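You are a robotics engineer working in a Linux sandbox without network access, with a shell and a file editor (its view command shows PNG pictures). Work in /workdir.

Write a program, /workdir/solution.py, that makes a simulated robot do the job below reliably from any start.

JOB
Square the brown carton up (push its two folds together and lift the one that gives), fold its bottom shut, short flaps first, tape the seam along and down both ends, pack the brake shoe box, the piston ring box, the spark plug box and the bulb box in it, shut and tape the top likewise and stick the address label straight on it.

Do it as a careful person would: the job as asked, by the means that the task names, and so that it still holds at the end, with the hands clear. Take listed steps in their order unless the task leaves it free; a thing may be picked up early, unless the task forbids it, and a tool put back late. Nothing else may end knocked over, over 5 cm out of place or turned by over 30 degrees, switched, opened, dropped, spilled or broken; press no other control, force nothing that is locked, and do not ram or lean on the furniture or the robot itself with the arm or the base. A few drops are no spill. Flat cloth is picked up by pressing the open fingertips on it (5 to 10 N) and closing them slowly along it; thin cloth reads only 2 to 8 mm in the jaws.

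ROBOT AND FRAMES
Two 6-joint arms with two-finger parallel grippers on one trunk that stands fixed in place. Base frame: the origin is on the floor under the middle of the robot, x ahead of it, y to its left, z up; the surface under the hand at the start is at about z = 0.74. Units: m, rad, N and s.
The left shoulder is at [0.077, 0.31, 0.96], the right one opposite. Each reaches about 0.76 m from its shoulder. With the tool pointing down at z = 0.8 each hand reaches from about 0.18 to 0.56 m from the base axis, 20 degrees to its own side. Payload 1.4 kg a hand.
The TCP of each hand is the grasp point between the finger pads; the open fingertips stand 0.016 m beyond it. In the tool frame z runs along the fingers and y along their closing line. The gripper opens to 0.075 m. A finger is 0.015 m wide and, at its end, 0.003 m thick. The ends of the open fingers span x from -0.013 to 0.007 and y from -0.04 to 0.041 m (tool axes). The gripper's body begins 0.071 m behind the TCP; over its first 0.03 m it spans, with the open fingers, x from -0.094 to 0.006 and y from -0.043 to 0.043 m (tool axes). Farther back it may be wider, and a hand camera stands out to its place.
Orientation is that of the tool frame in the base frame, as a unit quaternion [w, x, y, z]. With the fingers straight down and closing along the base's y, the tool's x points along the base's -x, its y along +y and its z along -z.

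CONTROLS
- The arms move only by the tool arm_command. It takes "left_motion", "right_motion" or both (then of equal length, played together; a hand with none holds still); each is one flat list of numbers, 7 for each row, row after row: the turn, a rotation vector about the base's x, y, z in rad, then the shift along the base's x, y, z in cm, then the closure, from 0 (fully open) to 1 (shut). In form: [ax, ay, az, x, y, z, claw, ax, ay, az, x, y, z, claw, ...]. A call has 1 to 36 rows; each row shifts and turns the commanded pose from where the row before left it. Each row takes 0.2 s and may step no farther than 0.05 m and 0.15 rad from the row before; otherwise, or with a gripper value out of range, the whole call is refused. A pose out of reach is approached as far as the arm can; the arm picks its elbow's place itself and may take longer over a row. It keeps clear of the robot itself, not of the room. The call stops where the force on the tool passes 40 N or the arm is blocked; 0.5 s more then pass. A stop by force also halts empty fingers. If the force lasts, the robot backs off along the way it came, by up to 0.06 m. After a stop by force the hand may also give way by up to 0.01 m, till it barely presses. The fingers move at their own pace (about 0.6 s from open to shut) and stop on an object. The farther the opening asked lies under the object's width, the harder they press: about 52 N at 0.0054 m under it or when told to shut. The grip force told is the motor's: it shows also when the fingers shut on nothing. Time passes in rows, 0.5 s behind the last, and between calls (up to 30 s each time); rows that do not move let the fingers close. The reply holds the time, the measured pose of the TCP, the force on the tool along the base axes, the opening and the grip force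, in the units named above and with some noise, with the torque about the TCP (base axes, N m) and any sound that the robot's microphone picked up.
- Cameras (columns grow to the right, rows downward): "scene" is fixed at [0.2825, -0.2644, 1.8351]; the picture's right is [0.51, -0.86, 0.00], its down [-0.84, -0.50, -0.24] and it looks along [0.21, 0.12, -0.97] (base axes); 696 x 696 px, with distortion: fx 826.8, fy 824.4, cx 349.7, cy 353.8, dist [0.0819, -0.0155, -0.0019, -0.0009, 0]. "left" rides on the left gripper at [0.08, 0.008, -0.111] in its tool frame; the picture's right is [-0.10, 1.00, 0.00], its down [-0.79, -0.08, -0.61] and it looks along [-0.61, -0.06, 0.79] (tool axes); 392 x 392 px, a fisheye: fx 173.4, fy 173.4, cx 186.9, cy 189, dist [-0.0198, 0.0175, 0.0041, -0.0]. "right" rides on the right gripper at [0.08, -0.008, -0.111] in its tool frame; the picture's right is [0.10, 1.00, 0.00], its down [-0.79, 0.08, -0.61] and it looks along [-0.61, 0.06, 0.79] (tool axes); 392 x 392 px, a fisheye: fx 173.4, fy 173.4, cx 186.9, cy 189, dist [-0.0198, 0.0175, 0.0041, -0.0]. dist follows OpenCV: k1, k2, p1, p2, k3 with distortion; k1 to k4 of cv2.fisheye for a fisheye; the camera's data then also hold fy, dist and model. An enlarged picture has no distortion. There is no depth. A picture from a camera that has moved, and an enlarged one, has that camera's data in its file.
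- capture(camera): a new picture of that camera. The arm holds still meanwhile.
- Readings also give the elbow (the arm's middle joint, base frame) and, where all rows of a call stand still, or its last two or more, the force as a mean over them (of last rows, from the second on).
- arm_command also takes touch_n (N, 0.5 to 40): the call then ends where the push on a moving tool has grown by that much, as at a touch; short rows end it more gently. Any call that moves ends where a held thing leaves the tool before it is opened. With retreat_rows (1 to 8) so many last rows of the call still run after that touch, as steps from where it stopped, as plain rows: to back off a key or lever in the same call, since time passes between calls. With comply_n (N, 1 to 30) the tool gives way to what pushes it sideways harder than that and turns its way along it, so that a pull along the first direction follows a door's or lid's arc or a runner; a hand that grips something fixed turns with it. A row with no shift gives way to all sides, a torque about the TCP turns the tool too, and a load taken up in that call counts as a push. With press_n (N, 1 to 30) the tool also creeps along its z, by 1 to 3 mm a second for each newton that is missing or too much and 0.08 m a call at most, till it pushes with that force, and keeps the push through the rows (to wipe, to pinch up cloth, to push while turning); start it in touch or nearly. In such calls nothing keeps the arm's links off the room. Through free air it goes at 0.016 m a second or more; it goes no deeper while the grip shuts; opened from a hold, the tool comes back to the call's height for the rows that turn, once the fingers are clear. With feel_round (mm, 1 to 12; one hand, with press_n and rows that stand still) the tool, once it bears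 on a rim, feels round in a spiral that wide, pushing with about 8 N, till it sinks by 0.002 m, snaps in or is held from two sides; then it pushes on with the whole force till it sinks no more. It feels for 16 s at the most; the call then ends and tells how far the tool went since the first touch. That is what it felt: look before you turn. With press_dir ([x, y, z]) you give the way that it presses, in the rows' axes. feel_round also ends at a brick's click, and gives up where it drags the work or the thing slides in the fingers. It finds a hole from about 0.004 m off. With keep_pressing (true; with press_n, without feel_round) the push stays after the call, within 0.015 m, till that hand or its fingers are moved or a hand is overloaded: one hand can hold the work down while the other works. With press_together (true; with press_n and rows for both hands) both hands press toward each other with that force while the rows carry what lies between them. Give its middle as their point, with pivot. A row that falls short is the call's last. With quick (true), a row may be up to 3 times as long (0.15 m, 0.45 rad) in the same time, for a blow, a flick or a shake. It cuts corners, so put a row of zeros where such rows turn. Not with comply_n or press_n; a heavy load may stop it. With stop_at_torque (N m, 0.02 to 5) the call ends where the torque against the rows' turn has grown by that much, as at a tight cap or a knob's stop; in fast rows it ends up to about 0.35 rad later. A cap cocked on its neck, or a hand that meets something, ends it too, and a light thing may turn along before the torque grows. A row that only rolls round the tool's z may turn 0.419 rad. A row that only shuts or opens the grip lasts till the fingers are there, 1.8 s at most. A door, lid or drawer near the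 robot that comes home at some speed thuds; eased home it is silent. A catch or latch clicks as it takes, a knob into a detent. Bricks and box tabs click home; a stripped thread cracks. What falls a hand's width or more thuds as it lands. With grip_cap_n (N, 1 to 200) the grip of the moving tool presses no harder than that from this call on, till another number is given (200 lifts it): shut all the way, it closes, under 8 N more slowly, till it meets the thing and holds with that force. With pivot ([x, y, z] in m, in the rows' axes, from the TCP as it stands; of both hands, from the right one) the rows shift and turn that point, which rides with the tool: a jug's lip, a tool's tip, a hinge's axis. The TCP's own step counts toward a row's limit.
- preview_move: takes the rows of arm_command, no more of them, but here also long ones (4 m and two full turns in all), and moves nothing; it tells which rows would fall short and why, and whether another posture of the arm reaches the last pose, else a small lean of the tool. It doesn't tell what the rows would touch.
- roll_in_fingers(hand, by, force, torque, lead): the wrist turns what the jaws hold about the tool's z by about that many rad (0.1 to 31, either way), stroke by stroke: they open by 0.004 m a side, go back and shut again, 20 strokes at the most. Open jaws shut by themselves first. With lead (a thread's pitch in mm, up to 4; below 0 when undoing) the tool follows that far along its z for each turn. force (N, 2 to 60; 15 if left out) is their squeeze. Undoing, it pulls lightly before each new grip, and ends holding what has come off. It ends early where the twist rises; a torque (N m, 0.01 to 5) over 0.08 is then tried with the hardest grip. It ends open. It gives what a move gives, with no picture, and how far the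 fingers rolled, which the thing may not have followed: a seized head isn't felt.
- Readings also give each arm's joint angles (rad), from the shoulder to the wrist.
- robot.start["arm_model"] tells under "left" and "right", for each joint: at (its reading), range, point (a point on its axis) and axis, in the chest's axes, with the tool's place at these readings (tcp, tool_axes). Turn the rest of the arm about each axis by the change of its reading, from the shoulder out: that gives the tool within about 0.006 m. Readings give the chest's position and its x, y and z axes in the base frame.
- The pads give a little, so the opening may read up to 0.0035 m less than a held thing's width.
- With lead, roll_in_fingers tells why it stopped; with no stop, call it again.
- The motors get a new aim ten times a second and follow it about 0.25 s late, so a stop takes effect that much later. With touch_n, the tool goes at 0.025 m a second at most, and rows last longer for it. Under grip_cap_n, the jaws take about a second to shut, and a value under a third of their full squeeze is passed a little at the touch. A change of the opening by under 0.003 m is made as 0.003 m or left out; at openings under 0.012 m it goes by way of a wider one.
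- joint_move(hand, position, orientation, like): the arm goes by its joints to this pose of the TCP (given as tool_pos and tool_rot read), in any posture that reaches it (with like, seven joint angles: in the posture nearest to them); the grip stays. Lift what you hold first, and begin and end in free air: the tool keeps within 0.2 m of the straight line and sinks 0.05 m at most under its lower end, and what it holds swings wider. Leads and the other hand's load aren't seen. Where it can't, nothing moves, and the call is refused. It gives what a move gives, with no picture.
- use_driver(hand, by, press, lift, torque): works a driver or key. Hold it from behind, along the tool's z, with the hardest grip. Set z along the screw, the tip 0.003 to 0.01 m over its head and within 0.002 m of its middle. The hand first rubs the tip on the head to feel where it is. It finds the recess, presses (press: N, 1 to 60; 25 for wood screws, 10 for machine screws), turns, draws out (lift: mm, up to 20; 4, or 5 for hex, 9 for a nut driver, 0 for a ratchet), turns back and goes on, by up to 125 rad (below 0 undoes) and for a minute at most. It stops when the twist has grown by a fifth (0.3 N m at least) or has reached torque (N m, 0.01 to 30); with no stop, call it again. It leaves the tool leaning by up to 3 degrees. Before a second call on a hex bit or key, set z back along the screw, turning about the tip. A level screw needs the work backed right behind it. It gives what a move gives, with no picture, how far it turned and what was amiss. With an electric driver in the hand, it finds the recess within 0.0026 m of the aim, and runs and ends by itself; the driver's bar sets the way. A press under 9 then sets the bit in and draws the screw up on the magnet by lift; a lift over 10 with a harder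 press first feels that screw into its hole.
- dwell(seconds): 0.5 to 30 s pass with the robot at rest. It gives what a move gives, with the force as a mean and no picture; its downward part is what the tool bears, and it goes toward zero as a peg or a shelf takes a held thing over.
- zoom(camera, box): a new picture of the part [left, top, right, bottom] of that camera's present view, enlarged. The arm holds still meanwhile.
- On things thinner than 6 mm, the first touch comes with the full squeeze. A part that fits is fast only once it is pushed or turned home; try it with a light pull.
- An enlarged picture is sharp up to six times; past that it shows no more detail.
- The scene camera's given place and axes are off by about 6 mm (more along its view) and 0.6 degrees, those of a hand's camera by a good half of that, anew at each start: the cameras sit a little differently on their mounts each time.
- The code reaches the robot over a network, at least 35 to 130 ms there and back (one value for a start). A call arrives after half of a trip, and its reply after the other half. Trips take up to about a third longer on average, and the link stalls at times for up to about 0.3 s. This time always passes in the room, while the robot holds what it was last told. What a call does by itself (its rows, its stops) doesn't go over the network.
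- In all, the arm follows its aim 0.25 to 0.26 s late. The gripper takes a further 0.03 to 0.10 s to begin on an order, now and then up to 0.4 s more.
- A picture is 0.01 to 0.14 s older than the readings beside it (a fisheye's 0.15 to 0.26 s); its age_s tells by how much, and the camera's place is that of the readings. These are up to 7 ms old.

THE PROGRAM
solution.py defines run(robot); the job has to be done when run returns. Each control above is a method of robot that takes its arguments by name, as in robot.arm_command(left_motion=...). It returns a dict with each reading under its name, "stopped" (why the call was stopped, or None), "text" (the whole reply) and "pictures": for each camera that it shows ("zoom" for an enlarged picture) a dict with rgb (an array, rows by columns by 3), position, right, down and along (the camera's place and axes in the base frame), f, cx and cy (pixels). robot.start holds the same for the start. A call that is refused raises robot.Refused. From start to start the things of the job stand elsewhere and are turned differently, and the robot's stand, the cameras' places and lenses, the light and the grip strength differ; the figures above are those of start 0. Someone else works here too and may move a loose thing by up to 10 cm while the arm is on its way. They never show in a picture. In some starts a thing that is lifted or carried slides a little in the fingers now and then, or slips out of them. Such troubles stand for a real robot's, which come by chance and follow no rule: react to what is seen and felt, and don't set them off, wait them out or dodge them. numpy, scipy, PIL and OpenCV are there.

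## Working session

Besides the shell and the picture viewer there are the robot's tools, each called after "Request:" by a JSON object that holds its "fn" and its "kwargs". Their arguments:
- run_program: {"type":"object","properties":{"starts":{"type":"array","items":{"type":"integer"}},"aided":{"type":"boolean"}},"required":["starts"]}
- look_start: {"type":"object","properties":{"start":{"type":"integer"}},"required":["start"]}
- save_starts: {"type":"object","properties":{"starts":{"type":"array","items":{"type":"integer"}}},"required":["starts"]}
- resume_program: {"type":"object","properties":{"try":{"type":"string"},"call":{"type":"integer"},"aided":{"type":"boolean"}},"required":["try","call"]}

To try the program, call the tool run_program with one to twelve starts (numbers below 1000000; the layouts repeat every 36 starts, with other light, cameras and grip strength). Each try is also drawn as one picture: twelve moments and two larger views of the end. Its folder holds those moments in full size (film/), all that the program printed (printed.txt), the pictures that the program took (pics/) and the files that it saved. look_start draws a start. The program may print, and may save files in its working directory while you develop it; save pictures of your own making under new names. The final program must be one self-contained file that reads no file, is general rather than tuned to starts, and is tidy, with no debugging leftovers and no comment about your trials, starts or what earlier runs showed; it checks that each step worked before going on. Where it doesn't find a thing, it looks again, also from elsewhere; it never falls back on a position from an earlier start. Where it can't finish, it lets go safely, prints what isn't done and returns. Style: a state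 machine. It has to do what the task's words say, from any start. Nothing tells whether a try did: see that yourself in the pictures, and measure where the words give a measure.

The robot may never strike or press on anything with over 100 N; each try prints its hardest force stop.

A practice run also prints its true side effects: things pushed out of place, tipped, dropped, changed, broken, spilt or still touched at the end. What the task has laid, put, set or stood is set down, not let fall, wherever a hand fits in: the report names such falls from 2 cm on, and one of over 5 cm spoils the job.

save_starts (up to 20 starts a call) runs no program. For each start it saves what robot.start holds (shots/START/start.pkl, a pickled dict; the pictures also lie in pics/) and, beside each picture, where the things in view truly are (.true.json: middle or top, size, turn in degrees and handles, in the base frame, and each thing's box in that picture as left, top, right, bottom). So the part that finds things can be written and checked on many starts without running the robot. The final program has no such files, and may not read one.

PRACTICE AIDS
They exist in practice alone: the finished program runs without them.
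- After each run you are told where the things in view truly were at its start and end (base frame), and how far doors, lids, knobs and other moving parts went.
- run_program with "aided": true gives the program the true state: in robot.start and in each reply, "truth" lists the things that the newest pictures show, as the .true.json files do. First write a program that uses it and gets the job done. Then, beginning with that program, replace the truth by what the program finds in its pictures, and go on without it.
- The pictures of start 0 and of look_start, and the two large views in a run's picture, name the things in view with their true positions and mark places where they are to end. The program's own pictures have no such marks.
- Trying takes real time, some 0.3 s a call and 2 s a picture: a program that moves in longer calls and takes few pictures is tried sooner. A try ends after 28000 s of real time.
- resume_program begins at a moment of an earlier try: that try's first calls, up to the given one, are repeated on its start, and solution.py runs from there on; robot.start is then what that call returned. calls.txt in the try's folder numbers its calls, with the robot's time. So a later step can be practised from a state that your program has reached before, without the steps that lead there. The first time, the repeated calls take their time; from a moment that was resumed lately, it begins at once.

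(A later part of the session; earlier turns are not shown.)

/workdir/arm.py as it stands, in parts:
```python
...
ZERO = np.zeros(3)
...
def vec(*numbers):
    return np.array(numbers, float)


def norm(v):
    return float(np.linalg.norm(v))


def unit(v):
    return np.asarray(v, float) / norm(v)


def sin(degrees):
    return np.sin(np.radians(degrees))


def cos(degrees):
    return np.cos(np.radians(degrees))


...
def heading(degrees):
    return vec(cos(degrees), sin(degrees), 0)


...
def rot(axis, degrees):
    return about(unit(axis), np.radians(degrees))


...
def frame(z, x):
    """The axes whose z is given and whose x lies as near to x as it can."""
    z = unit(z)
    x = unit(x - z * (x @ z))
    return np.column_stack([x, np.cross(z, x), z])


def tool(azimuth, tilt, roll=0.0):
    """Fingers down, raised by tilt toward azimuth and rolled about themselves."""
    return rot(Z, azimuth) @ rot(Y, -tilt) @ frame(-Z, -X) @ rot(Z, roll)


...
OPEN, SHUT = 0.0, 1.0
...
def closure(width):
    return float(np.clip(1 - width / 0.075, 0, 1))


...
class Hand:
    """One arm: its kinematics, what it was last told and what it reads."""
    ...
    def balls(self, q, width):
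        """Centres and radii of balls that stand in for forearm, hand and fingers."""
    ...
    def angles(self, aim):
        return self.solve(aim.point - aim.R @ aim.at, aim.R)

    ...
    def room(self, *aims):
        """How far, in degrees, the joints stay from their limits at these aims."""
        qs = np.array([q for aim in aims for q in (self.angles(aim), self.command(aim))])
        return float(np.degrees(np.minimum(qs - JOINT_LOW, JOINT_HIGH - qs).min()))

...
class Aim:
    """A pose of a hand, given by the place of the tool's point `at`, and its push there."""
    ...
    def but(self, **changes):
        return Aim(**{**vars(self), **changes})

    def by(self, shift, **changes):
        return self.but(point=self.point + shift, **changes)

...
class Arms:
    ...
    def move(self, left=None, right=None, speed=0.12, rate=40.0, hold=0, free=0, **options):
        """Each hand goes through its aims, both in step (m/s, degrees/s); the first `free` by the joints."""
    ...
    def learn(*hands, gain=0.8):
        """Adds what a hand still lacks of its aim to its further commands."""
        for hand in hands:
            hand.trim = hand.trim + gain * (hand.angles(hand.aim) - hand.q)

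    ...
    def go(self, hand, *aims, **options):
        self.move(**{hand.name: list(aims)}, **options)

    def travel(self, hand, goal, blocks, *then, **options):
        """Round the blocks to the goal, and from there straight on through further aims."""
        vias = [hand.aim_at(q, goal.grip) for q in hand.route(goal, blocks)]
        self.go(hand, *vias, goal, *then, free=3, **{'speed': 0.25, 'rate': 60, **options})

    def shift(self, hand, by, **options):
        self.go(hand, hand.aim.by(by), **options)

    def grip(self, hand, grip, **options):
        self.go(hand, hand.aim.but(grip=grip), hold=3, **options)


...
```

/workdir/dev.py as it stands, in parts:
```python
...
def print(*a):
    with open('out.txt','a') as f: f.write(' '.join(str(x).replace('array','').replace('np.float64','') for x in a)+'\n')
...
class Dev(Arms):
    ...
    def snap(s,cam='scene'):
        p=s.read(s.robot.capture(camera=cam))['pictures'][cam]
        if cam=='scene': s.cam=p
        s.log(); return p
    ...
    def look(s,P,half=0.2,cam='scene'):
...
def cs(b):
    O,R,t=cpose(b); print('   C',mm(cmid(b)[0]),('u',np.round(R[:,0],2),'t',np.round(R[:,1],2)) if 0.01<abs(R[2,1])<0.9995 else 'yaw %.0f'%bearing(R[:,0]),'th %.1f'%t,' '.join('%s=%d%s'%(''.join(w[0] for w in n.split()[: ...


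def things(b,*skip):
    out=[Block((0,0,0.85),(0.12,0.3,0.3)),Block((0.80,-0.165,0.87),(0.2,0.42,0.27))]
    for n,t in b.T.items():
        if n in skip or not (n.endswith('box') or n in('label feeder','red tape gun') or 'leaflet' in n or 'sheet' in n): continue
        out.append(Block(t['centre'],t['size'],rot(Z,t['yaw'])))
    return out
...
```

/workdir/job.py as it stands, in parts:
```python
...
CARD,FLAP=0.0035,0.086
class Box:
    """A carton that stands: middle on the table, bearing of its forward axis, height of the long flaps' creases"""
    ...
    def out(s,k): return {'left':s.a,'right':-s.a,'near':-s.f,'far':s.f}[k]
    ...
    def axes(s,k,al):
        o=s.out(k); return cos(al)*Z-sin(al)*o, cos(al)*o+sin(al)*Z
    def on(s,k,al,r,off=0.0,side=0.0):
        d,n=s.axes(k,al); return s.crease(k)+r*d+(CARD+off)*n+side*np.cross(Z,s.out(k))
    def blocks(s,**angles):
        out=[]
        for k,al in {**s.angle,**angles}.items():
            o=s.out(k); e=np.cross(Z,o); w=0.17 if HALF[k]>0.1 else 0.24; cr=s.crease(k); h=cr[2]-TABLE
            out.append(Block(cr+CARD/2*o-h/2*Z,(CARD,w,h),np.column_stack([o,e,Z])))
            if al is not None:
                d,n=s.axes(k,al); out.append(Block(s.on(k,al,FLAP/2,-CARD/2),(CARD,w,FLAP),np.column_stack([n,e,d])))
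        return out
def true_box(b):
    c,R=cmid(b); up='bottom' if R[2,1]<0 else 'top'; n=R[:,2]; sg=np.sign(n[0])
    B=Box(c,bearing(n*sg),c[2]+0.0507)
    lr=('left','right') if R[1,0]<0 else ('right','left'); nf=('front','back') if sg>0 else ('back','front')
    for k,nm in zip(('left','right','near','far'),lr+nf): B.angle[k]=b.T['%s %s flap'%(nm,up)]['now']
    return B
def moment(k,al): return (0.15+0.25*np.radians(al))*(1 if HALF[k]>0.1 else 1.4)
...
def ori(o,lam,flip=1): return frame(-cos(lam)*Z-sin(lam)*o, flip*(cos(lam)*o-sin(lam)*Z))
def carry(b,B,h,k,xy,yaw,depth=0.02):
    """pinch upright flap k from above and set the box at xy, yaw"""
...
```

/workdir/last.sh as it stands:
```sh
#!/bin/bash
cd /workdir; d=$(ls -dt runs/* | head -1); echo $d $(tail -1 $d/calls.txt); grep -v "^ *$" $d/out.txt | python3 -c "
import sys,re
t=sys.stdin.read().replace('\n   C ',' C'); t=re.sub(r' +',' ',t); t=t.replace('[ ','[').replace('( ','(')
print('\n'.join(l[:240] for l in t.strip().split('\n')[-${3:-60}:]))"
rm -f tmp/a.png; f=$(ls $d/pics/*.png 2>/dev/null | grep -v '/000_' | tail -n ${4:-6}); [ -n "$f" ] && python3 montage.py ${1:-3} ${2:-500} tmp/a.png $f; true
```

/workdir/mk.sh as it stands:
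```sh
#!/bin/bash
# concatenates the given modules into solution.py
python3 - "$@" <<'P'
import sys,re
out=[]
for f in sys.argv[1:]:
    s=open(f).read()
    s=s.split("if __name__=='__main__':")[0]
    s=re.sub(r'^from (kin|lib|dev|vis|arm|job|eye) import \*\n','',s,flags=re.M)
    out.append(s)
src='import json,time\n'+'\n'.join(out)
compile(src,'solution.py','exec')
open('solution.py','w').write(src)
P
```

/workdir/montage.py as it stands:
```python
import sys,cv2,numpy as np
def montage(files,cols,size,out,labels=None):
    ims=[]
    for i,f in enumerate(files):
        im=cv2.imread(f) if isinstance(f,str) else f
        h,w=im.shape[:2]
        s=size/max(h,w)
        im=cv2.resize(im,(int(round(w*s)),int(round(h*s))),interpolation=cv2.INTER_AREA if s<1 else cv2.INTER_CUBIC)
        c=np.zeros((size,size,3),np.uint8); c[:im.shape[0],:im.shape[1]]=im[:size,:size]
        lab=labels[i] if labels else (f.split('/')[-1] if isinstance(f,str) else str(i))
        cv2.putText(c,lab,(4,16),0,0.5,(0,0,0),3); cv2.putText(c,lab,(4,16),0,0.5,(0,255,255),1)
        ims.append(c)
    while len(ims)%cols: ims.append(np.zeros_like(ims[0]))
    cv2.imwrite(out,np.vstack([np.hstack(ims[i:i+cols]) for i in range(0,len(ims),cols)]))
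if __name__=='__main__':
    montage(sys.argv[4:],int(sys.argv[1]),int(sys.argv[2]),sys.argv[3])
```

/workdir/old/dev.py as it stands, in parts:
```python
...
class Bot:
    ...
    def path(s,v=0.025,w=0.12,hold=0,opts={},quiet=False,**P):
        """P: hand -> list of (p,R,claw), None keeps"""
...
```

View /workdir/tmp/a.png

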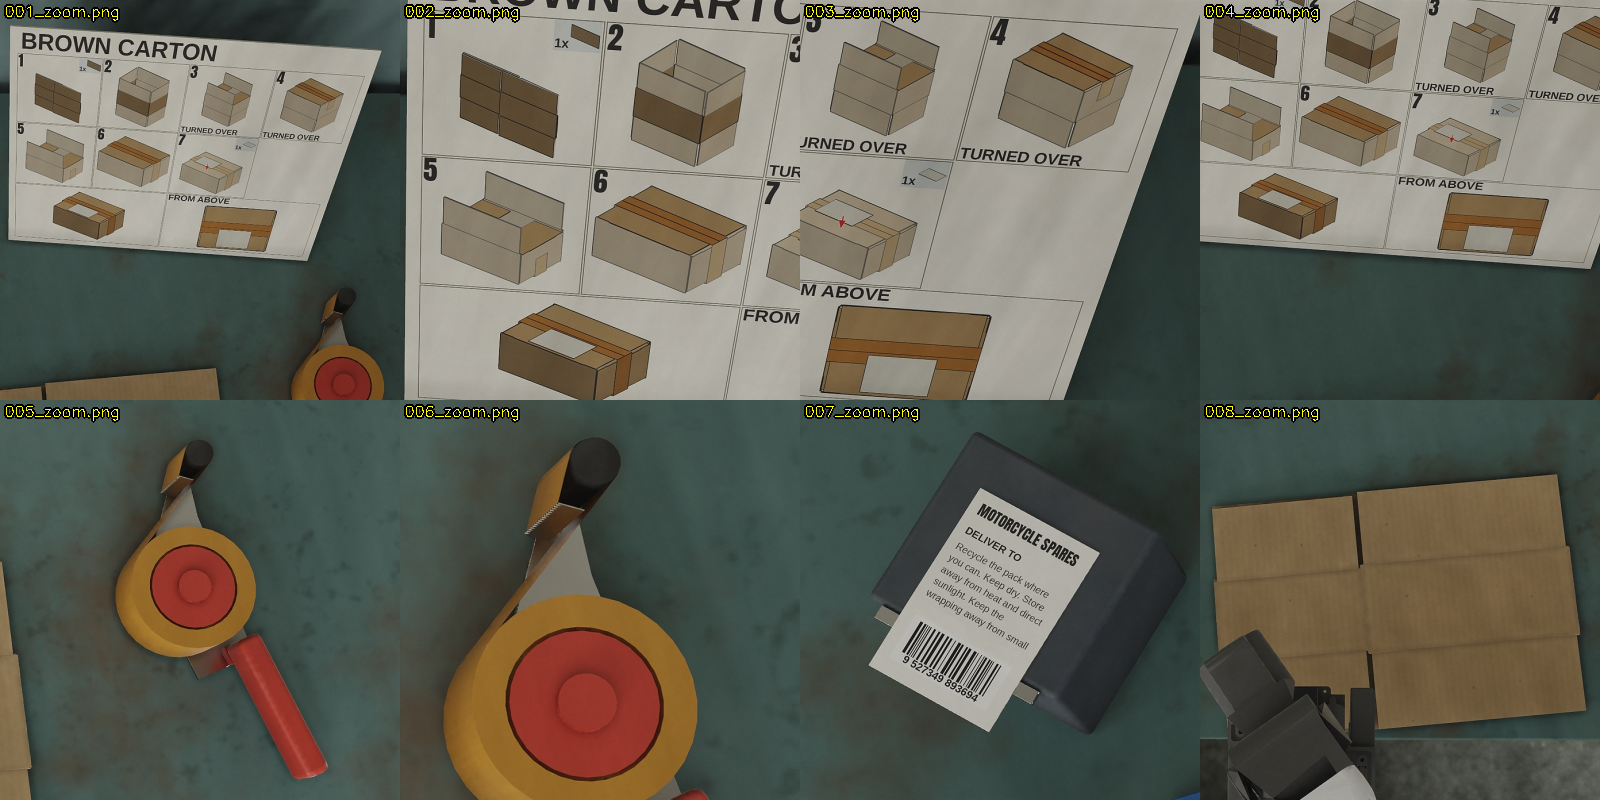

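```bash
cd /workdir; cat >> job.py <<'E'

GRASP=vec(-0.056,-0.0175,-0.002); ROLLER=vec(0.142,-0.052,0.0)
def gun_grip(beta,gamma=0,rev=1): return rot(X,gamma)@frame(sin(beta)*X-cos(beta)*Z,rev*X)
def gun_axes(pull,lean):
    e=48-lean
    x=-cos(e)*pull-sin(e)*Z; y=-sin(e)*pull+cos(e)*Z
    return np.column_stack([x,y,np.cross(x,y)])
def gun_aim(P,pull,lean,Rg,push=ZERO): return Aim(P,gun_axes(pull,lean)@Rg,SHUT,push=push,at=Rg.T@(ROLLER-GRASP))
E
cat > tmp/t.py <<'E'
import sys; sys.path.insert(0,'/workdir')
from job import *
import builtins; print=builtins.print
L,R=Hand('left'),Hand('right'); R.load=(3.5,ZERO)
def stroke(c,az,Rg):
    p=heading(az)
    return [gun_aim(c+s*p+dz*Z,p,ln,Rg) for s,dz,ln in ((-0.137,-0.05,-55),(-0.137,0,-50),(-0.1,0.012,-25),(0.1,0.012,-10),(0.137,0,15),(0.137,-0.05,20),(0.15,-0.05,-10))]
for top in (0.932,0.85):
  for xy in ((0.35,-0.125),(0.42,-0.125),(0.42,-0.2),(0.42,0)):
    print(top,xy)
    for az in (75,90,105,120,135):
        row=[]
        for beta in (0,20,40):
            best=max((min(R.room(a) for a in stroke(vec(*xy,top),az,gun_grip(beta,g))),g) for g in range(-45,46,15))
            row.append('b%d: %3d (g%3d) g0 %3d'%(beta,*best,min(R.room(a) for a in stroke(vec(*xy,top),az,gun_grip(beta,0)))))
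        print('   az',az,' | '.join(row))
E
python3 tmp/t.py
```

```text
0.932 (0.35, -0.125)
   az 75 b0:   4 (g  0) g0   4 | b20:  -4 (g-30) g0 -47 | b40: -23 (g-45) g0 -56
   az 90 b0:  15 (g-30) g0  11 | b20:  -4 (g-15) g0 -21 | b40: -19 (g-45) g0 -50
   az 105 b0:  26 (g-15) g0  18 | b20:  19 (g-15) g0   4 | b40: -17 (g-45) g0 -41
   az 120 b0:  25 (g  0) g0  25 | b20:  20 (g-15) g0   8 | b40: -15 (g-30) g0 -30
   az 135 b0:  21 (g  0) g0  21 | b20:  14 (g-15) g0  13 | b40:   7 (g  0) g0   7
0.932 (0.42, -0.125)
   az 75 b0:  -4 (g  0) g0  -4 | b20:  -4 (g-15) g0 -24 | b40: -18 (g-45) g0 -50
   az 90 b0:  23 (g-15) g0  19 | b20:  -4 (g  0) g0  -4 | b40: -14 (g-45) g0 -39
   az 105 b0:  34 (g-15) g0  27 | b20:  24 (g-15) g0  10 | b40: -10 (g-30) g0 -24
   az 120 b0:  27 (g  0) g0  27 | b20:  23 (g-15) g0  17 | b40:   1 (g-15) g0  -8
   az 135 b0:  20 (g  0) g0  20 | b20:  24 (g  0) g0  24 | b40:   2 (g 15) g0  -4
0.932 (0.42, -0.2)
   az 75 b0:  18 (g-30) g0  14 | b20:  -4 (g-15) g0  -5 | b40: -17 (g-45) g0 -46
   az 90 b0:  30 (g-15) g0  22 | b20:  18 (g-15) g0   6 | b40: -14 (g-45) g0 -34
   az 105 b0:  29 (g  0) g0  29 | b20:  23 (g-15) g0  12 | b40: -10 (g-30) g0 -20
   az 120 b0:  21 (g  0) g0  21 | b20:  18 (g  0) g0  18 | b40:  12 (g  0) g0  12
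   az 135 b0:  13 (g  0) g0  13 | b20:  23 (g  0) g0  23 | b40:  -4 (g 15) g0  -4
0.932 (0.42, 0)
   az 75 b0:  -4 (g  0) g0  -4 | b20:  -4 (g-30) g0 -41 | b40: -19 (g-45) g0 -54
   az 90 b0:  -4 (g 15) g0  -4 | b20:  -4 (g  0) g0  -4 | b40: -13 (g-45) g0 -44
   az 105 b0:  20 (g  0) g0  20 | b20:  -4 (g  0) g0  -4 | b40:  -9 (g-45) g0 -29
   az 120 b0:  35 (g-15) g0  33 | b20:  15 (g  0) g0  15 | b40:  -4 (g-15) g0  -7
   az 135 b0:  30 (g  0) g0  30 | b20:  28 (g-15) g0  24 | b40:  -4 (g 15) g0  -4
0.85 (0.35, -0.125)
   az 75 b0:  -3 (g  0) g0  -3 | b20:  -4 (g-30) g0 -40 | b40: -16 (g-45) g0 -50
   az 90 b0:   0 (g-15) g0  -1 | b20:  -4 (g-15) g0 -13 | b40: -13 (g-45) g0 -43
   az 105 b0:  10 (g  0) g0  10 | b20:  19 (g-15) g0   4 | b40: -10 (g-45) g0 -33
   az 120 b0:  10 (g  0) g0  10 | b20:  20 (g-15) g0   8 | b40:  14 (g-30) g0 -10
   az 135 b0:   6 (g-15) g0  -1 | b20:  14 (g-15) g0  13 | b40:  19 (g-15) g0  12
0.85 (0.42, -0.125)
   az 75 b0:  -2 (g-15) g0  -4 | b20:  -4 (g-15) g0 -17 | b40: -11 (g-45) g0 -44
   az 90 b0:   9 (g  0) g0   9 | b20:  -4 (g  0) g0  -4 | b40:  -7 (g-45) g0 -32
   az 105 b0:  19 (g  0) g0  19 | b20:  24 (g-15) g0  10 | b40:  -4 (g-30) g0 -16
   az 120 b0:  15 (g-15) g0  10 | b20:  23 (g-15) g0  17 | b40:  24 (g-15) g0  12
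   az 135 b0:  12 (g-15) g0  -3 | b20:  24 (g  0) g0  24 | b40:  14 (g  0) g0  14
0.85 (0.42, -0.2)
   az 75 b0:   3 (g-15) g0   2 | b20:  -4 (g  0) g0  -4 | b40: -10 (g-45) g0 -39
   az 90 b0:  15 (g  0) g0  15 | b20:  21 (g-15) g0   6 | b40:  -7 (g-45) g0 -27
   az 105 b0:  12 (g  0) g0  12 | b20:  23 (g-15) g0  12 | b40:  15 (g-30) g0  -2
   az 120 b0:  13 (g-15) g0   0 | b20:  18 (g  0) g0  18 | b40:  18 (g-15) g0  12
   az 135 b0:   4 (g-15) g0 -17 | b20:  22 (g  0) g0  22 | b40:  14 (g  0) g0  14
0.85 (0.42, 0)
   az 75 b0:  -4 (g  0) g0  -4 | b20:  -4 (g-15) g0 -36 | b40: -13 (g-45) g0 -48
   az 90 b0:  -4 (g 15) g0  -4 | b20:  -4 (g  0) g0  -4 | b40:  -8 (g-45) g0 -38
   az 105 b0:  18 (g  0) g0  18 | b20:  -4 (g  0) g0  -4 | b40:  -4 (g-30) g0 -22
   az 120 b0:  21 (g  0) g0  21 | b20:  28 (g-15) g0  15 | b40:  -4 (g-15) g0  -4
   az 135 b0:  23 (g-15) g0  15 | b20:  28 (g-15) g0  24 | b40:  26 (g-15) g0  14
```

```bash
cd /workdir; cat >> job.py <<'E'

def hook(B,al,lam,tilt,side,w=0.04,r=0.066,k=0.6):
    z=unit(-Z-np.tan(np.radians(lam))*B.a+np.tan(np.radians(tilt))*B.f); y=unit(B.f-z*(z@B.f)); x=np.cross(y,z)
    s=1 if x@B.a>0 else -1
    return Aim(B.on('far',al,r,0.001,side),np.column_stack([s*x,s*y,z]),closure(w),at=vec(-0.002,s*w/2,0.016),push=-k*moment('far',al)/r*B.axes('far',al)[1])
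def shove(B,al,lam,side,w=0.05,r=0.066,k=0.6):
    return Aim(B.on('near',al,r,0.003,side),ori(-B.f,lam),closure(w),push=-k*moment('near',al)/r*B.axes('near',al)[1])
E
cat > tmp/t.py <<'E'
import sys; sys.path.insert(0,'/workdir')
from job import *
import builtins; print=builtins.print
L,R=Hand('left'),Hand('right'); L.other,R.other=R,L
for top in (0.927,0.845):
  for xy in ((0.36,-0.14),(0.42,-0.125)):
    B=Box(xy,30,top); print(top,xy)
    for al in (0,45,90):
        print('  ',al,'hook',[[round(L.room(hook(B,al,lam,t,0.05))) for t in (0,15,30)] for lam in (20,35,50)],'shove',[round(R.room(shove(B,al,lam,0.04))) for lam in (20,35,50,65)])
    a,c=hook(B,90,40,0,0.05),shove(B,90,35,0.04)
    c1,r1=L.balls(L.angles(a),0.04); c2,r2=R.balls(R.angles(c),0.05); print(int(1000*(np.linalg.norm(c1[:,None]-c2,axis=-1)-r1[:,None]-r2).min()))
E
python3 tmp/t.py
```

```text
0.927 (0.36, -0.14)
   0 hook [[1, 13, 19], [39, 44, 47], [66, 70, 72]] shove [24, 38, 37, 23]
   45 hook [[13, 17, 19], [42, 45, 46], [68, 70, 68]] shove [29, 46, 38, 22]
   90 hook [[25, 27, 27], [51, 52, 53], [61, 61, 63]] shove [38, 46, 30, 14]
31
0.927 (0.42, -0.125)
   0 hook [[-4, -4, 12], [32, 40, 47], [62, 67, 72]] shove [26, 43, 43, 27]
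   45 hook [[-3, 11, 18], [37, 43, 47], [65, 69, 72]] shove [28, 48, 47, 30]
   90 hook [[19, 25, 28], [47, 51, 54], [69, 67, 68]] shove [36, 55, 41, 24]
31
0.845 (0.36, -0.14)
   0 hook [[29, 35, 39], [57, 62, 65], [64, 62, 62]] shove [43, 32, 18, 4]
   45 hook [[34, 37, 38], [60, 63, 62], [58, 58, 60]] shove [48, 37, 21, 6]
   90 hook [[43, 45, 44], [68, 69, 60], [52, 53, 55]] shove [50, 33, 17, 2]
31
0.845 (0.42, -0.125)
   0 hook [[18, 30, 38], [51, 59, 64], [68, 71, 70]] shove [44, 42, 27, 11]
   45 hook [[27, 34, 38], [55, 61, 64], [67, 65, 65]] shove [47, 49, 32, 17]
   90 hook [[38, 43, 45], [64, 68, 64], [60, 59, 60]] shove [53, 47, 30, 16]
31
```

```bash
cd /workdir; cat > exp.py <<'E'
from job import *
@guard
def run(b):
    b.quiet=True; B=true_box(b)
    b.move(b.left.aim.by(0.07*Z+0.03*Y),b.right.aim.by(0.07*Z-0.03*Y))
    b.travel(b.right,Aim(vec(0.3,-0.45,1.0),tool(0,30),SHUT),things(b)+B.blocks())
    carry(b,B,b.left,'near',(0.38,-0.14),30); B=true_box(b)
    als=(0,12,25,40,55,70,82,90)
    l=[hook(B,al,40,np.interp(al,[0,70],[15,0]),0.04) for al in als]; r=[shove(B,min(90,al*1.1),np.interp(al,[0,90],[52,35]),0.04) for al in als]
    b.travel(b.left,l[0].by(0.015*B.f+0.045*Z,push=ZERO),things(b)+B.blocks()); b.travel(b.right,r[0].by(-0.03*B.f+0.04*Z,push=ZERO),things(b)+B.blocks()); b.quiet=False
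    b.move(l[0].by(0.012*B.f,push=ZERO),r[0].by(-0.012*B.f,push=ZERO)); b.learn(*b.hands)
    b.move(l[0].but(push=ZERO),r[0].but(push=ZERO),speed=0.04); cs(b)
    for i in range(1,8): b.move(l[i],r[i],speed=0.05); cs(b); b.learn(*b.hands)
    b.look(B.c,0.2)
E
./mk.sh arm.py dev.py job.py exp.py
```

```text
(no output)
```

Request:
{"fn": "resume_program", "kwargs": {"try": "039_start20", "call": 73, "aided": true}}

```text
start 20: the program ran to its end; ended at 323 s after 19 calls; force stops 0; side effects: spares carton back bottom is still touched; spares carton front bottom is still touched; picture: runs/040_start20/film.png
truly, at the start (base frame, m): brown carton middle [0.45, -0.165, 0.742], turned -90.0 degrees; brake shoe box middle [0.313, 0.063, 0.758], turned -77.0 degrees; brown carton inside top [0.405, -0.165, 0.828], turned -90.0 degrees; piston ring box middle [0.407, 0.212, 0.75], turned 168.0 degrees; spark plug box middle [0.509, 0.239, 0.752], turned 155.0 degrees; bulb box middle [0.638, -0.043, 0.759], turned 2.0 degrees; address label middle [0.635, 0.15, 0.815], turned -90.0 degrees; brown carton front bottom flap middle [0.356, -0.165, 0.742], turned to 0.0 degrees (shut 90.0, open 0.0); brown carton left bottom flap middle [0.36, -0.13, 0.749], turned to 0.0 degrees (shut 90.0, open 0.0); brown carton left wall middle [0.45, -0.13, 0.749], turned to 2.0 degrees (shut 90.0, open 0.0); brown carton back bottom flap middle [0.356, -0.335, 0.752], turned to 0.0 degrees (shut 90.0, open 0.0); brown carton back wall middle [0.45, -0.335, 0.752], turned to 178.0 degrees (shut 90.0, open 0.0); brown carton left top flap middle [0.54, -0.13, 0.749], turned to 0.0 degrees (shut 90.0, open 0.0); brown carton front top flap middle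 [0.544, -0.165, 0.742], turned to 0.0 degrees (shut 90.0, open 0.0); brown carton back top flap middle [0.544, -0.335, 0.752], turned to 0.0 degrees (shut 90.0, open 0.0); label feeder middle [0.661, 0.15, 0.777], turned -90.0 degrees
truly, at the end (base frame, m): brown carton middle [0.34, -0.178, 0.876], turned -57.0 degrees; brake shoe box middle [0.313, 0.063, 0.758], turned -77.0 degrees; brown carton inside top [0.413, -0.131, 0.919], turned -57.0 degrees; piston ring box middle [0.407, 0.212, 0.75], turned 168.0 degrees; spark plug box middle [0.509, 0.239, 0.752], turned 155.0 degrees; bulb box middle [0.638, -0.043, 0.759], turned 2.0 degrees; address label middle [0.635, 0.15, 0.815], turned -90.0 degrees; brown carton front bottom flap middle [0.349, -0.172, 0.969], turned to 11.6 degrees (shut 90.0, open 0.0); brown carton back bottom flap middle [0.481, -0.088, 0.966], turned to 11.0 degrees (shut 90.0, open 0.0); brown carton left bottom flap middle [0.371, -0.064, 0.93], turned to 77.9 degrees (shut 90.0, open 0.0); brown carton right bottom flap middle [0.457, -0.198, 0.93], turned to 77.9 degrees (shut 90.0, open 0.0); brown carton back wall middle [0.486, -0.084, 0.872], turned to 90.1 degrees (shut 90.0, open 0.0); brown carton left wall middle [0.347, -0.029, 0.874], turned to 89.9 degrees (shut 90.0, open 0.0); brown carton right wall middle [0.479, -0.234, 0.874], turned to 89.9 degrees (shut 90.0, open 0.0); brown carton front top flap middle [0.337, -0.18, 0.783], turned to -1.9 degrees (shut 90.0, open 0.0); brown carton back top flap middle [0.473, -0.092, 0.781], turned to 17.3 degrees (shut 90.0, open 0.0)
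truly, parts that move: brown carton front bottom flap turns from 90 (shut) to 0 (open) degrees: 0 at the start, -3.2 to 11.6 on the way, 11.6 at the end; brown carton left bottom flap turns from 90 (shut) to 0 (open) degrees: 0 at the start, 0 to 129 on the way, 77.9 at the end; brown carton left wall turns from 90 (shut) to 0 (open) degrees: 2 at the start, 2 to 89.9 on the way, 89.9 at the end; brown carton back bottom flap turns from 90 (shut) to 0 (open) degrees: 0 at the start, 0 to 11.4 on the way, 11 at the end; brown carton back wall turns from 90 (shut) to 0 (open) degrees: 178 at the start, 90.1 to 178 on the way, 90.1 at the end; brown carton left top flap turns from 90 (shut) to 0 (open) degrees: 0 at the start, 0 to 0.6 on the way, 0.6 at the end; brown carton front top flap turns from 90 (shut) to 0 (open) degrees: 0 at the start, -3.2 to 0.6 on the way, -1.9 at the end; brown carton back top flap turns from 90 (shut) to 0 (open) degrees: 0 at the start, 0 to 17.4 on the way, 17.3 at the end
```

```bash
cd /workdir; ./last.sh 1 600 60 1
```

```text
runs/040_start20 92 322.9 s zoom
resumed 039_start20 72 dt 0.00 d 0.002
carry m1.48 [-0.022 -0.766 -0.643] [0.018 0.643 -0.766] C[377 -146 876] yaw -65 th 87.7 lb=76 rb=76 
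#82 | l [449 -62 980] e[-4 4 -13] r[2 2 0] F[5 -4 2] w39.7 | r [295 -227 985] e[-5 -2 -7] r[0 2 0] F[0 -1 2] w50.5
#83 | l [447 -76 1001] e[5 -4 8] r[-1 -1 0] F[5 -4 2] w39.7 | r [312 -220 992] e[1 1 -1] r[0 0 0] F[-2 -2 -2] w50.5 C[377 -146 876] yaw -65 th 87.8 lb=76 rb=76 
#84 | l [437 -80 1000] e[7 -2 7] r[-1 -1 1] F[8 -3 2] w40.0 | r [325 -212 992] e[1 1 -1] r[0 0 0] F[-4 -4 -2] w50.5 C[384 -149 876] yaw -61 th 89.4 bb=7 fb=7 lb=76 rb=76 
#85 | l [431 -77 998] e[15 7 10] r[0 -3 2] F[10 -1 4] w40.3 | r [331 -213 977] e[-9 -6 -12] r[-1 2 0] F[-8 -5 -2] w50.5 C[388 -147 876] yaw -58 th 89.9 bb=10 fb=10 lb=76 rb=76 
#86 | l [430 -77 997] e[28 12 17] r[0 -5 3] F[12 2 6] w40.6 | r [325 -211 953] e[-29 -11 -26] r[-3 7 0] F[-11 -7 -2] w50.5 C[389 -147 876] yaw -58 th 89.9 bb=10 fb=10 lb=76 rb=76 
#87 | l [430 -76 995] e[39 19 26] r[0 -8 6] F[16 6 9] w41.2 | r [327 -210 942] e[-39 -16 -23] r[-4 9 0] F[-19 -10 1] w50.2 C[391 -145 876] yaw -58 th 89.9 bb=11 fb=10 ft=-2 lb=76 rb=76 
 STOP a move was cut short: stopped in row 3 (left hand): the arm was blocked (hand on something outside); the command
#88 | l [429 -82 992] e[0 0 0] r[0 0 0] F[3 0 1] w40.0 | r [333 -208 939] e[0 0 0] r[0 0 0] F[-2 -3 2] w50.5 C[399 -140 876] yaw -58 th 89.9 bb=10 bt=9 fb=10 ft=-3 lb=77 rb=77 
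 STOP a move was cut short: stopped in row 10 (left hand): the arm was blocked (hand on something outside); the comman
#89 | l [445 -73 986] e[0 0 0] r[0 0 0] F[3 0 1] w40.0 | r [341 -199 929] e[0 0 0] r[0 0 0] F[-4 -3 2] w50.2 C[410 -133 875] yaw -58 th 89.9 bb=10 bt=9? fb=11 ft=-1 lb=77 rb=77 
 STOP a move was cut short: stopped in row 11 (left hand): the arm was blocked (hand on something outside); the comman
#90 | l [449 -73 976] e[0 0 0] r[0 0 0] F[3 0 0] w40.0 | r [344 -199 929] e[0 0 0] r[0 0 0] F[-4 -3 4] w50.5 C[413 -132 874] yaw -57 th 89.9 bb=11 bt=17 fb=11 ft=-1 lb=77 rb=77
```

View /workdir/tmp/a.png

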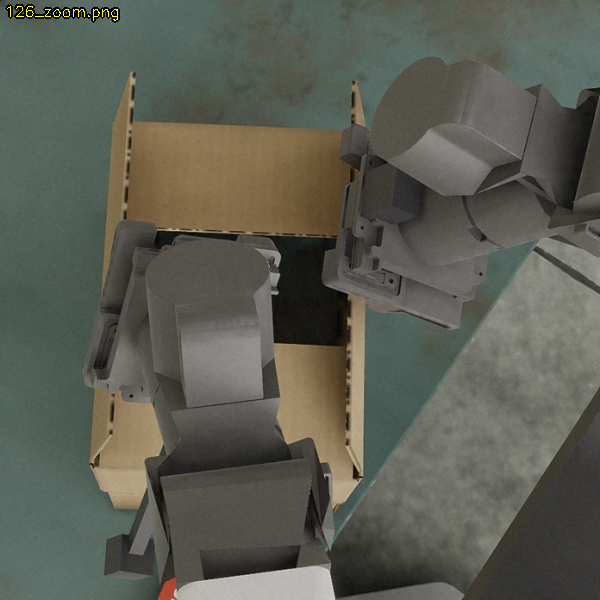

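```bash
cd /workdir; cat > tmp/t.py <<'E'
import sys; sys.path.insert(0,'/workdir')
from job import *
import builtins; print=builtins.print
L,R=Hand('left'),Hand('right'); L.other,R.other=R,L
for top in (0.927,0.845):
  for xy in ((0.36,-0.14),(0.42,-0.125)):
   for yaw in (0,15,30):
    B=Box(xy,yaw,top); print(top,xy,yaw, 'bar',[round(R.room(Aim(B.c+0.06*B.a-0.04*B.f+dz*Z,rot(Z,sw)@ori(-B.a,45,-1)))) for sw in (0,-15) for dz in (0,0.06)],
      'fold0 xup',[round(R.room(Aim(B.on('right',0,0.064),ori(-B.a,lam,-1)))) for lam in (30,45,60)],'xdown',[round(R.room(Aim(B.on('right',0,0.064),ori(-B.a,lam)))) for lam in (30,45,60)],
      'left',[round(L.room(Aim(B.on('left',al,0.064),ori(B.a,lam)))) for al,lam in ((0,50),(120,25))])
E
python3 tmp/t.py
```

```text
0.927 (0.36, -0.14) 0 bar [10, 10, -13, -13] fold0 xup [7, 4, -3] xdown [6, 0, -10] left [49, 37]
0.927 (0.36, -0.14) 15 bar [34, 22, 12, 12] fold0 xup [-3, -11, -20] xdown [-5, -14, -28] left [63, 44]
0.927 (0.36, -0.14) 30 bar [19, 6, 33, 19] fold0 xup [-18, -31, -49] xdown [-17, -32, -52] left [56, 47]
0.927 (0.42, -0.125) 0 bar [9, 9, -13, -13] fold0 xup [6, 4, -3] xdown [4, 1, -8] left [42, 28]
0.927 (0.42, -0.125) 15 bar [32, 19, 11, 11] fold0 xup [-11, -19, -31] xdown [-11, -22, -38] left [57, 38]
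0.927 (0.42, -0.125) 30 bar [13, 0, 30, 18] fold0 xup [-32, -40, -49] xdown [-35, -44, -55] left [63, 43]
0.845 (0.36, -0.14) 0 bar [10, 10, -13, -13] fold0 xup [25, 21, 13] xdown [24, 12, -6] left [49, 53]
0.845 (0.36, -0.14) 15 bar [34, 34, 12, 12] fold0 xup [14, 6, -6] xdown [9, -4, -20] left [49, 60]
0.845 (0.36, -0.14) 30 bar [35, 23, 38, 38] fold0 xup [1, -12, -29] xdown [-5, -16, -30] left [42, 63]
0.845 (0.42, -0.125) 0 bar [9, 9, -13, -13] fold0 xup [24, 20, 12] xdown [23, 17, 3] left [45, 45]
0.845 (0.42, -0.125) 15 bar [33, 33, 11, 11] fold0 xup [8, -1, -15] xdown [9, -2, -18] left [57, 54]
0.845 (0.42, -0.125) 30 bar [28, 17, 36, 35] fold0 xup [-18, -31, -41] xdown [-8, -31, -47] left [49, 59]
```

```bash
cd /workdir; cat > tmp/t.py <<'E'
import sys; sys.path.insert(0,'/workdir')
from job import *
import builtins; print=builtins.print
L,R=Hand('left'),Hand('right'); L.other,R.other=R,L
def rm(h,B,k,al,lam,up=0): return h.room(Aim(B.on(k,al,0.064,0.02*(al==0))+up*Z,ori(B.out(k),lam)))
for x in (0.35,0.42):
  for y in (-0.16,-0.1,-0.04):
    print(x,y,[(yaw,round(min(rm(R,Box((x,y),yaw,0.927),'right',al,lam) for al,lam in ((0,45),(90,33)))),round(min(rm(L,Box((x,y),yaw,0.927),'left',al,lam) for al,lam in ((0,50),(90,35),(115,30))))) for yaw in (-40,-30,-20,-10,0)])
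E
python3 tmp/t.py
```

```text
0.35 -0.16 [(-40, 22, -25), (-30, 16, -17), (-20, 9, 16), (-10, 2, 35), (0, -6, 43)]
0.35 -0.1 [(-40, 36, -32), (-30, 30, -17), (-20, 22, 10), (-10, 14, 29), (0, 4, 45)]
0.35 -0.04 [(-40, 40, -39), (-30, 43, -20), (-20, 36, 1), (-10, 27, 19), (0, 16, 34)]
0.42 -0.16 [(-40, 35, -26), (-30, 26, -18), (-20, 15, -9), (-10, 4, 16), (0, -9, 30)]
0.42 -0.1 [(-40, 45, -33), (-30, 37, -26), (-20, 27, -18), (-10, 15, 17), (0, 2, 36)]
0.42 -0.04 [(-40, 48, -38), (-30, 47, -33), (-20, 38, -21), (-10, 26, 8), (0, 12, 28)]
```

```bash
cd /workdir; cat >> job.py <<'E'

def pinch(B,al,lam=68,r=0.05,side=0.1):
    d,n=B.axes('far',al)
    R=frame(-cos(lam)*d-sin(lam)*B.a,-d)
    return Aim(B.on('far',al,r,-CARD/2,side),R,SHUT,at=ZERO)
def bar(B,lam=47,swing=-8): return Aim(B.c+0.012*B.a-0.042*B.f-0.004*Z,rot(Z,swing)@ori(-B.a,lam,-1),SHUT,at=vec(-0.045,0,-0.018))
E
cat > exp.py <<'E'
from job import *
@guard
def run(b):
    b.quiet=True; B=true_box(b); L,R=b.hands
    b.move(L.aim.by(0.07*Z+0.03*Y),R.aim.by(0.07*Z-0.03*Y))
    b.travel(R,Aim(vec(0.3,-0.45,1.0),tool(0,30),SHUT),things(b)+B.blocks())
    B2=Box((0.38,-0.14),27,B.c[2]); a,c=pinch(B,0),pinch(B2,0); g=a.but(grip=closure(0.04))
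    print([round(L.room(x)) for x in (g.by(-0.06*g.R[:,2]),a,c,pinch(B2,55),pinch(B2,75))])
    b.travel(L,g.by(-0.06*g.R[:,2]),things(b)+B.blocks(),g,speed=0.15); b.grip(L,SHUT); cs(b)
    b.go(L,a.by(0.005*Z),c.by(0.005*Z),c,speed=0.08,rate=30); cs(b); B=B2; B.angle.update(left=76,right=76); b.quiet=False
    b.travel(R,bar(B).by(0.06*Z),things(b)+B.blocks()); b.go(R,bar(B).but(push=-2*Z),speed=0.04); cs(b); b.learn(R); b.go(R,R.aim,hold=1); cs(b)
    b.look(B.c,0.2)
    for al in (15,30,45,58): b.go(L,pinch(B,al).but(push=-2*Z,twist=-0.6*moment('far',al)*B.a),rate=25); cs(b)
    b.look(B.c,0.2)
E
./mk.sh arm.py dev.py job.py exp.py
```

```text
(no output)
```

Request:
{"fn": "resume_program", "kwargs": {"try": "039_start20", "call": 73, "aided": true}}

```text
start 20: the program ran to its end; ended at 316 s after 14 calls; force stops 0; side effects: spares carton left bottom is still touched; spares carton back bottom is still touched; spares carton right bottom is still touched; spares carton front bottom is still touched; picture: runs/041_start20/film.png
truly, at the start (base frame, m): brown carton middle [0.45, -0.165, 0.742], turned -90.0 degrees; brake shoe box middle [0.313, 0.063, 0.758], turned -77.0 degrees; brown carton inside top [0.405, -0.165, 0.828], turned -90.0 degrees; piston ring box middle [0.407, 0.212, 0.75], turned 168.0 degrees; spark plug box middle [0.509, 0.239, 0.752], turned 155.0 degrees; bulb box middle [0.638, -0.043, 0.759], turned 2.0 degrees; address label middle [0.635, 0.15, 0.815], turned -90.0 degrees; brown carton front bottom flap middle [0.356, -0.165, 0.742], turned to 0.0 degrees (shut 90.0, open 0.0); brown carton left bottom flap middle [0.36, -0.13, 0.749], turned to 0.0 degrees (shut 90.0, open 0.0); brown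 carton left wall middle [0.45, -0.13, 0.749], turned to 2.0 degrees (shut 90.0, open 0.0); brown carton back bottom flap middle [0.356, -0.335, 0.752], turned to 0.0 degrees (shut 90.0, open 0.0); brown carton back wall middle [0.45, -0.335, 0.752], turned to 178.0 degrees (shut 90.0, open 0.0); brown carton left top flap middle [0.54, -0.13, 0.749], turned to 0.0 degrees (shut 90.0, open 0.0); brown carton front top flap middle [0.544, -0.165, 0.742], turned to 0.0 degrees (shut 90.0, open 0.0); brown carton back top flap middle [0.544, -0.335, 0.752], turned to 0.0 degrees (shut 90.0, open 0.0); label feeder middle [0.661, 0.15, 0.777], turned -90.0 degrees
truly, at the end (base frame, m): brown carton middle [0.297, -0.173, 0.876], turned -64.0 degrees; brake shoe box middle [0.313, 0.063, 0.758], turned -77.0 degrees; brown carton inside top [0.374, -0.135, 0.923], turned -64.0 degrees; piston ring box middle [0.407, 0.212, 0.75], turned 168.0 degrees; spark plug box middle [0.509, 0.239, 0.752], turned 155.0 degrees; bulb box middle [0.638, -0.043, 0.759], turned 2.0 degrees; address label middle [0.635, 0.15, 0.815], turned -90.0 degrees; brown carton left bottom flap middle [0.339, -0.068, 0.923], turned to 92.5 degrees (shut 90.0, open 0.0); brown carton front bottom flap middle [0.294, -0.174, 0.97], turned to -2.6 degrees (shut 90.0, open 0.0); brown carton left wall middle [0.323, -0.028, 0.878], turned to 87.7 degrees (shut 90.0, open 0.0); brown carton back bottom flap middle [0.421, -0.119, 0.952], turned to 59.3 degrees (shut 90.0, open 0.0); brown carton back wall middle [0.456, -0.102, 0.88], turned to 92.3 degrees (shut 90.0, open 0.0); brown carton right bottom flap middle [0.412, -0.208, 0.915], turned to 102.9 degrees (shut 90.0, open 0.0); brown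 carton left top flap middle [0.325, -0.027, 0.788], turned to 0.6 degrees (shut 90.0, open 0.0); brown carton front top flap middle [0.297, -0.173, 0.783], turned to -2.6 degrees (shut 90.0, open 0.0); brown carton right wall middle [0.43, -0.247, 0.878], turned to 87.7 degrees (shut 90.0, open 0.0)
truly, parts that move: brown carton front bottom flap turns from 90 (shut) to 0 (open) degrees: 0 at the start, -5.8 to 0 on the way, -2.6 at the end; brown carton left bottom flap turns from 90 (shut) to 0 (open) degrees: 0 at the start, 0 to 94.1 on the way, 92.5 at the end; brown carton left wall turns from 90 (shut) to 0 (open) degrees: 2 at the start, 2 to 89.6 on the way, 87.7 at the end; brown carton back bottom flap turns from 90 (shut) to 0 (open) degrees: 0 at the start, 0 to 59.3 on the way, 59.3 at the end; brown carton back wall turns from 90 (shut) to 0 (open) degrees: 178 at the start, 90.4 to 178 on the way, 92.3 at the end; brown carton left top flap turns from 90 (shut) to 0 (open) degrees: 0 at the start, 0 to 0.6 on the way, 0.6 at the end; brown carton front top flap turns from 90 (shut) to 0 (open) degrees: 0 at the start, -2.9 to 0.2 on the way, -2.6 at the end; brown carton back top flap turns from 90 (shut) to 0 (open) degrees: 0 at the start, 0 to 1.9 on the way, 1.9 at the end
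```

```bash
cd /workdir; ./last.sh 2 500 60 2
```

```text
runs/041_start20 87 316.1 s zoom
resumed 039_start20 72 dt 0.00 d 0.002
[26, 31, 52, 32, 15] C[354 -130 877] yaw -94 th 89.6 bb=5 lb=76 rb=76 C[366 -138 877] yaw -67 th 88.6 bb=4 bt=1 lb=76 rb=76 
#78 | r [337 -148 982] e[0 1 -1] r[0 -1 0] F[1 0 2]
#79 | r [335 -148 921] e[-2 0 -2] r[-1 1 0] F[1 -1 4] C[368 -138 876] yaw -67 th 88.6 bb=4 bt=1? lb=93 rb=103 
#80 | r [335 -148 921] e[-2 0 -2] r[0 1 0] F[0 -1 5] C[368 -138 876] yaw -67 th 88.6 bb=4 bt=1? lb=93 rb=103 
#82 | l [396 -20 974] e[-4 -3 -1] r[-1 2 -1] F[3 -2 2] w2.8 C[368 -138 877] yaw -66 th 87.9 bb=16 bt=1? lb=94 rb=103 
#83 | l [385 -24 968] e[-4 -1 -3] r[-2 3 0] F[3 0 1] w2.8 C[370 -138 877] yaw -65 th 87.7 bb=30 bt=1? ft=-2 lb=94 rb=103 
#84 | l [379 -25 959] e[-1 3 -5] r[-3 5 2] F[0 4 7] w3.1 C[376 -135 876] yaw -63 th 87.7 bb=42 bt=1? fb=-5 ft=-2 lb=93 rb=102 
#85 | l [372 -31 948] e[-2 0 -7] r[-1 2 0] F[0 2 2] w2.8 C[376 -137 878] yaw -64 th 87.7 bb=59 bt=1? fb=-2 ft=-2 lb=92 rb=102
```

View /workdir/tmp/a.png

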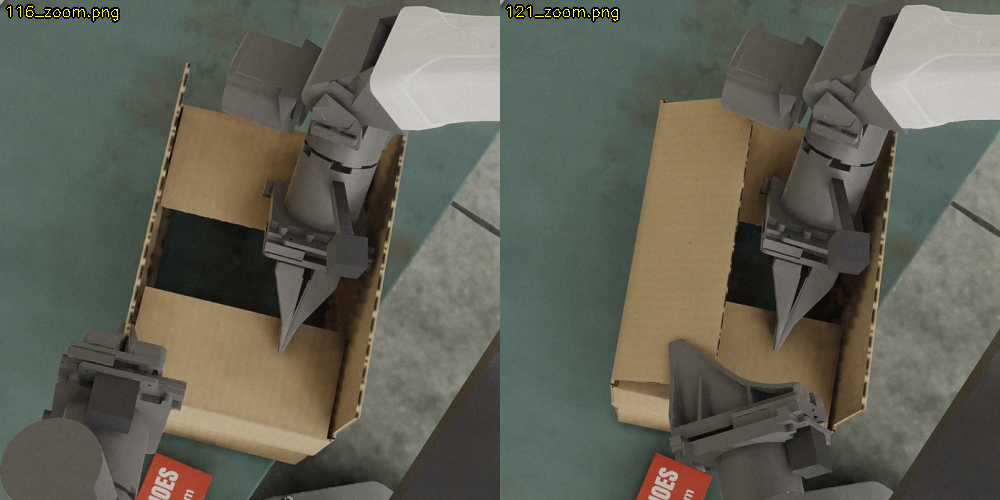

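```bash
cd /workdir; cat >> job.py <<'E'
def gun_now(b):
    g=b.T['red tape gun']; return np.array(g['centre']),rot(Z,g['yaw'])
def gun_take(c,G,Rg): return Aim(c+G@GRASP,G@Rg,closure(0.06),at=ZERO)
def seam_hold(B,side,force,lam=40,w=0.045,up=0.0): return Aim(B.c+side*B.a+(CARD+0.002+up)*Z,ori(B.a,lam),closure(w),push=-force*Z)
E
cat > exp.py <<'E'
from job import *
@guard
def run(b):
    L,R=b.hands; B=true_box(b); R.trim*=0
    r=[shove(B,al,np.interp(al,[0,90],[52,35]),0.03) for al in (0,20,40,60,78,90)]
    b.shift(R,0.11*Z); b.travel(R,r[0].by(-0.03*B.f+0.03*Z,push=ZERO),things(b)+B.blocks(),r[0].by(-0.01*B.f,push=ZERO)); cs(b)
    for x in r[1:]: b.go(R,x,speed=0.05); cs(b); b.learn(R)
    b.go(L,pinch(B,74).but(twist=-0.6*moment('far',70)*B.a),rate=25); cs(b)
    b.go(L,pinch(B,55).but(grip=closure(0.025))); b.shift(L,0.06*B.a+0.01*Z); cs(b); B=true_box(b)
    l=[hook(B,al,40,0,0.06,0.045,0.063) for al in (35,50,70,90)]
    b.travel(L,l[0].by(0.03*Z+0.01*B.f,push=ZERO),things(b)+B.blocks()); cs(b)
    for x in l[:3]: b.go(L,x,speed=0.05); cs(b); b.learn(L)
    b.go(L,seam_hold(B,0.06,10),speed=0.04); cs(b); R.trim*=0
    b.go(R,R.aim.by(0.05*Z,push=ZERO)); cs(b)
    b.travel(R,Aim(vec(0.35,-0.52,0.92),tool(-30,20),OPEN),things(b)+B.blocks(left=None,right=None,near=90,far=90)); cs(b); b.look(B.c,0.2); b.snap('right'); print(b.T['red tape gun'])
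E
./mk.sh arm.py dev.py job.py exp.py
```

```text
(no output)
```

Request:
{"fn": "resume_program", "kwargs": {"try": "041_start20", "call": 87, "aided": true}}

```text
start 20: the program ran to its end; ended at 349 s after 19 calls; force stops 0; side effects: spares carton left bottom is still touched; spares carton back bottom is still touched; picture: runs/042_start20/film.png
truly, at the start (base frame, m): brown carton middle [0.45, -0.165, 0.742], turned -90.0 degrees; brake shoe box middle [0.313, 0.063, 0.758], turned -77.0 degrees; brown carton inside top [0.405, -0.165, 0.828], turned -90.0 degrees; piston ring box middle [0.407, 0.212, 0.75], turned 168.0 degrees; spark plug box middle [0.509, 0.239, 0.752], turned 155.0 degrees; bulb box middle [0.638, -0.043, 0.759], turned 2.0 degrees; address label middle [0.635, 0.15, 0.815], turned -90.0 degrees; brown carton front bottom flap middle [0.356, -0.165, 0.742], turned to 0.0 degrees (shut 90.0, open 0.0); brown carton left bottom flap middle [0.36, -0.13, 0.749], turned to 0.0 degrees (shut 90.0, open 0.0); brown carton left wall middle [0.45, -0.13, 0.749], turned to 2.0 degrees (shut 90.0, open 0.0); brown carton back bottom flap middle [0.356, -0.335, 0.752], turned to 0.0 degrees (shut 90.0, open 0.0); brown carton back wall middle [0.45, -0.335, 0.752], turned to 178.0 degrees (shut 90.0, open 0.0); brown carton left top flap middle [0.54, -0.13, 0.749], turned to 0.0 degrees (shut 90.0, open 0.0); brown carton front top flap middle [0.544, -0.165, 0.742], turned to 0.0 degrees (shut 90.0, open 0.0); brown carton back top flap middle [0.544, -0.335, 0.752], turned to 0.0 degrees (shut 90.0, open 0.0); label feeder middle [0.661, 0.15, 0.777], turned -90.0 degrees
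truly, at the end (base frame, m): brown carton middle [0.382, -0.138, 0.876], turned -40.0 degrees; brake shoe box middle [0.313, 0.063, 0.758], turned -77.0 degrees; brown carton inside top [0.437, -0.072, 0.921], turned -40.0 degrees; piston ring box middle [0.407, 0.212, 0.75], turned 168.0 degrees; spark plug box middle [0.509, 0.239, 0.752], turned 155.0 degrees; bulb box middle [0.638, -0.043, 0.759], turned 2.0 degrees; address label middle [0.635, 0.15, 0.815], turned -90.0 degrees; brown carton left bottom flap middle [0.379, -0.024, 0.923], turned to 90.0 degrees (shut 90.0, open 0.0); brown carton back bottom flap middle [0.47, -0.043, 0.927], turned to 90.3 degrees (shut 90.0, open 0.0); brown carton left wall middle [0.347, 0.005, 0.876], turned to 87.7 degrees (shut 90.0, open 0.0); brown carton front bottom flap middle [0.382, -0.137, 0.97], turned to 1.4 degrees (shut 90.0, open 0.0); brown carton back wall middle [0.498, -0.01, 0.876], turned to 92.3 degrees (shut 90.0, open 0.0); brown carton right bottom flap middle [0.501, -0.123, 0.923], turned to 90.0 degrees (shut 90.0, open 0.0); brown carton left top flap middle [0.347, 0.004, 0.787], turned to 1.4 degrees (shut 90.0, open 0.0); brown carton back top flap middle [0.498, -0.01, 0.783], turned to 0.9 degrees (shut 90.0, open 0.0); brown carton front top flap middle [0.381, -0.138, 0.783], turned to -0.2 degrees (shut 90.0, open 0.0)
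truly, parts that move: brown carton front bottom flap turns from 90 (shut) to 0 (open) degrees: 0 at the start, -5.8 to 13.1 on the way, 1.4 at the end; brown carton left bottom flap turns from 90 (shut) to 0 (open) degrees: 0 at the start, 0 to 94.1 on the way, 90 at the end; brown carton left wall turns from 90 (shut) to 0 (open) degrees: 2 at the start, 2 to 89.6 on the way, 87.7 at the end; brown carton back bottom flap turns from 90 (shut) to 0 (open) degrees: 0 at the start, 0 to 90.3 on the way, 90.3 at the end; brown carton back wall turns from 90 (shut) to 0 (open) degrees: 178 at the start, 90.4 to 178 on the way, 92.3 at the end; brown carton left top flap turns from 90 (shut) to 0 (open) degrees: 0 at the start, 0 to 1.4 on the way, 1.4 at the end; brown carton front top flap turns from 90 (shut) to 0 (open) degrees: 0 at the start, -3.2 to 0.2 on the way, -0.2 at the end; brown carton back top flap turns from 90 (shut) to 0 (open) degrees: 0 at the start, 0 to 1.9 on the way, 0.9 at the end
```

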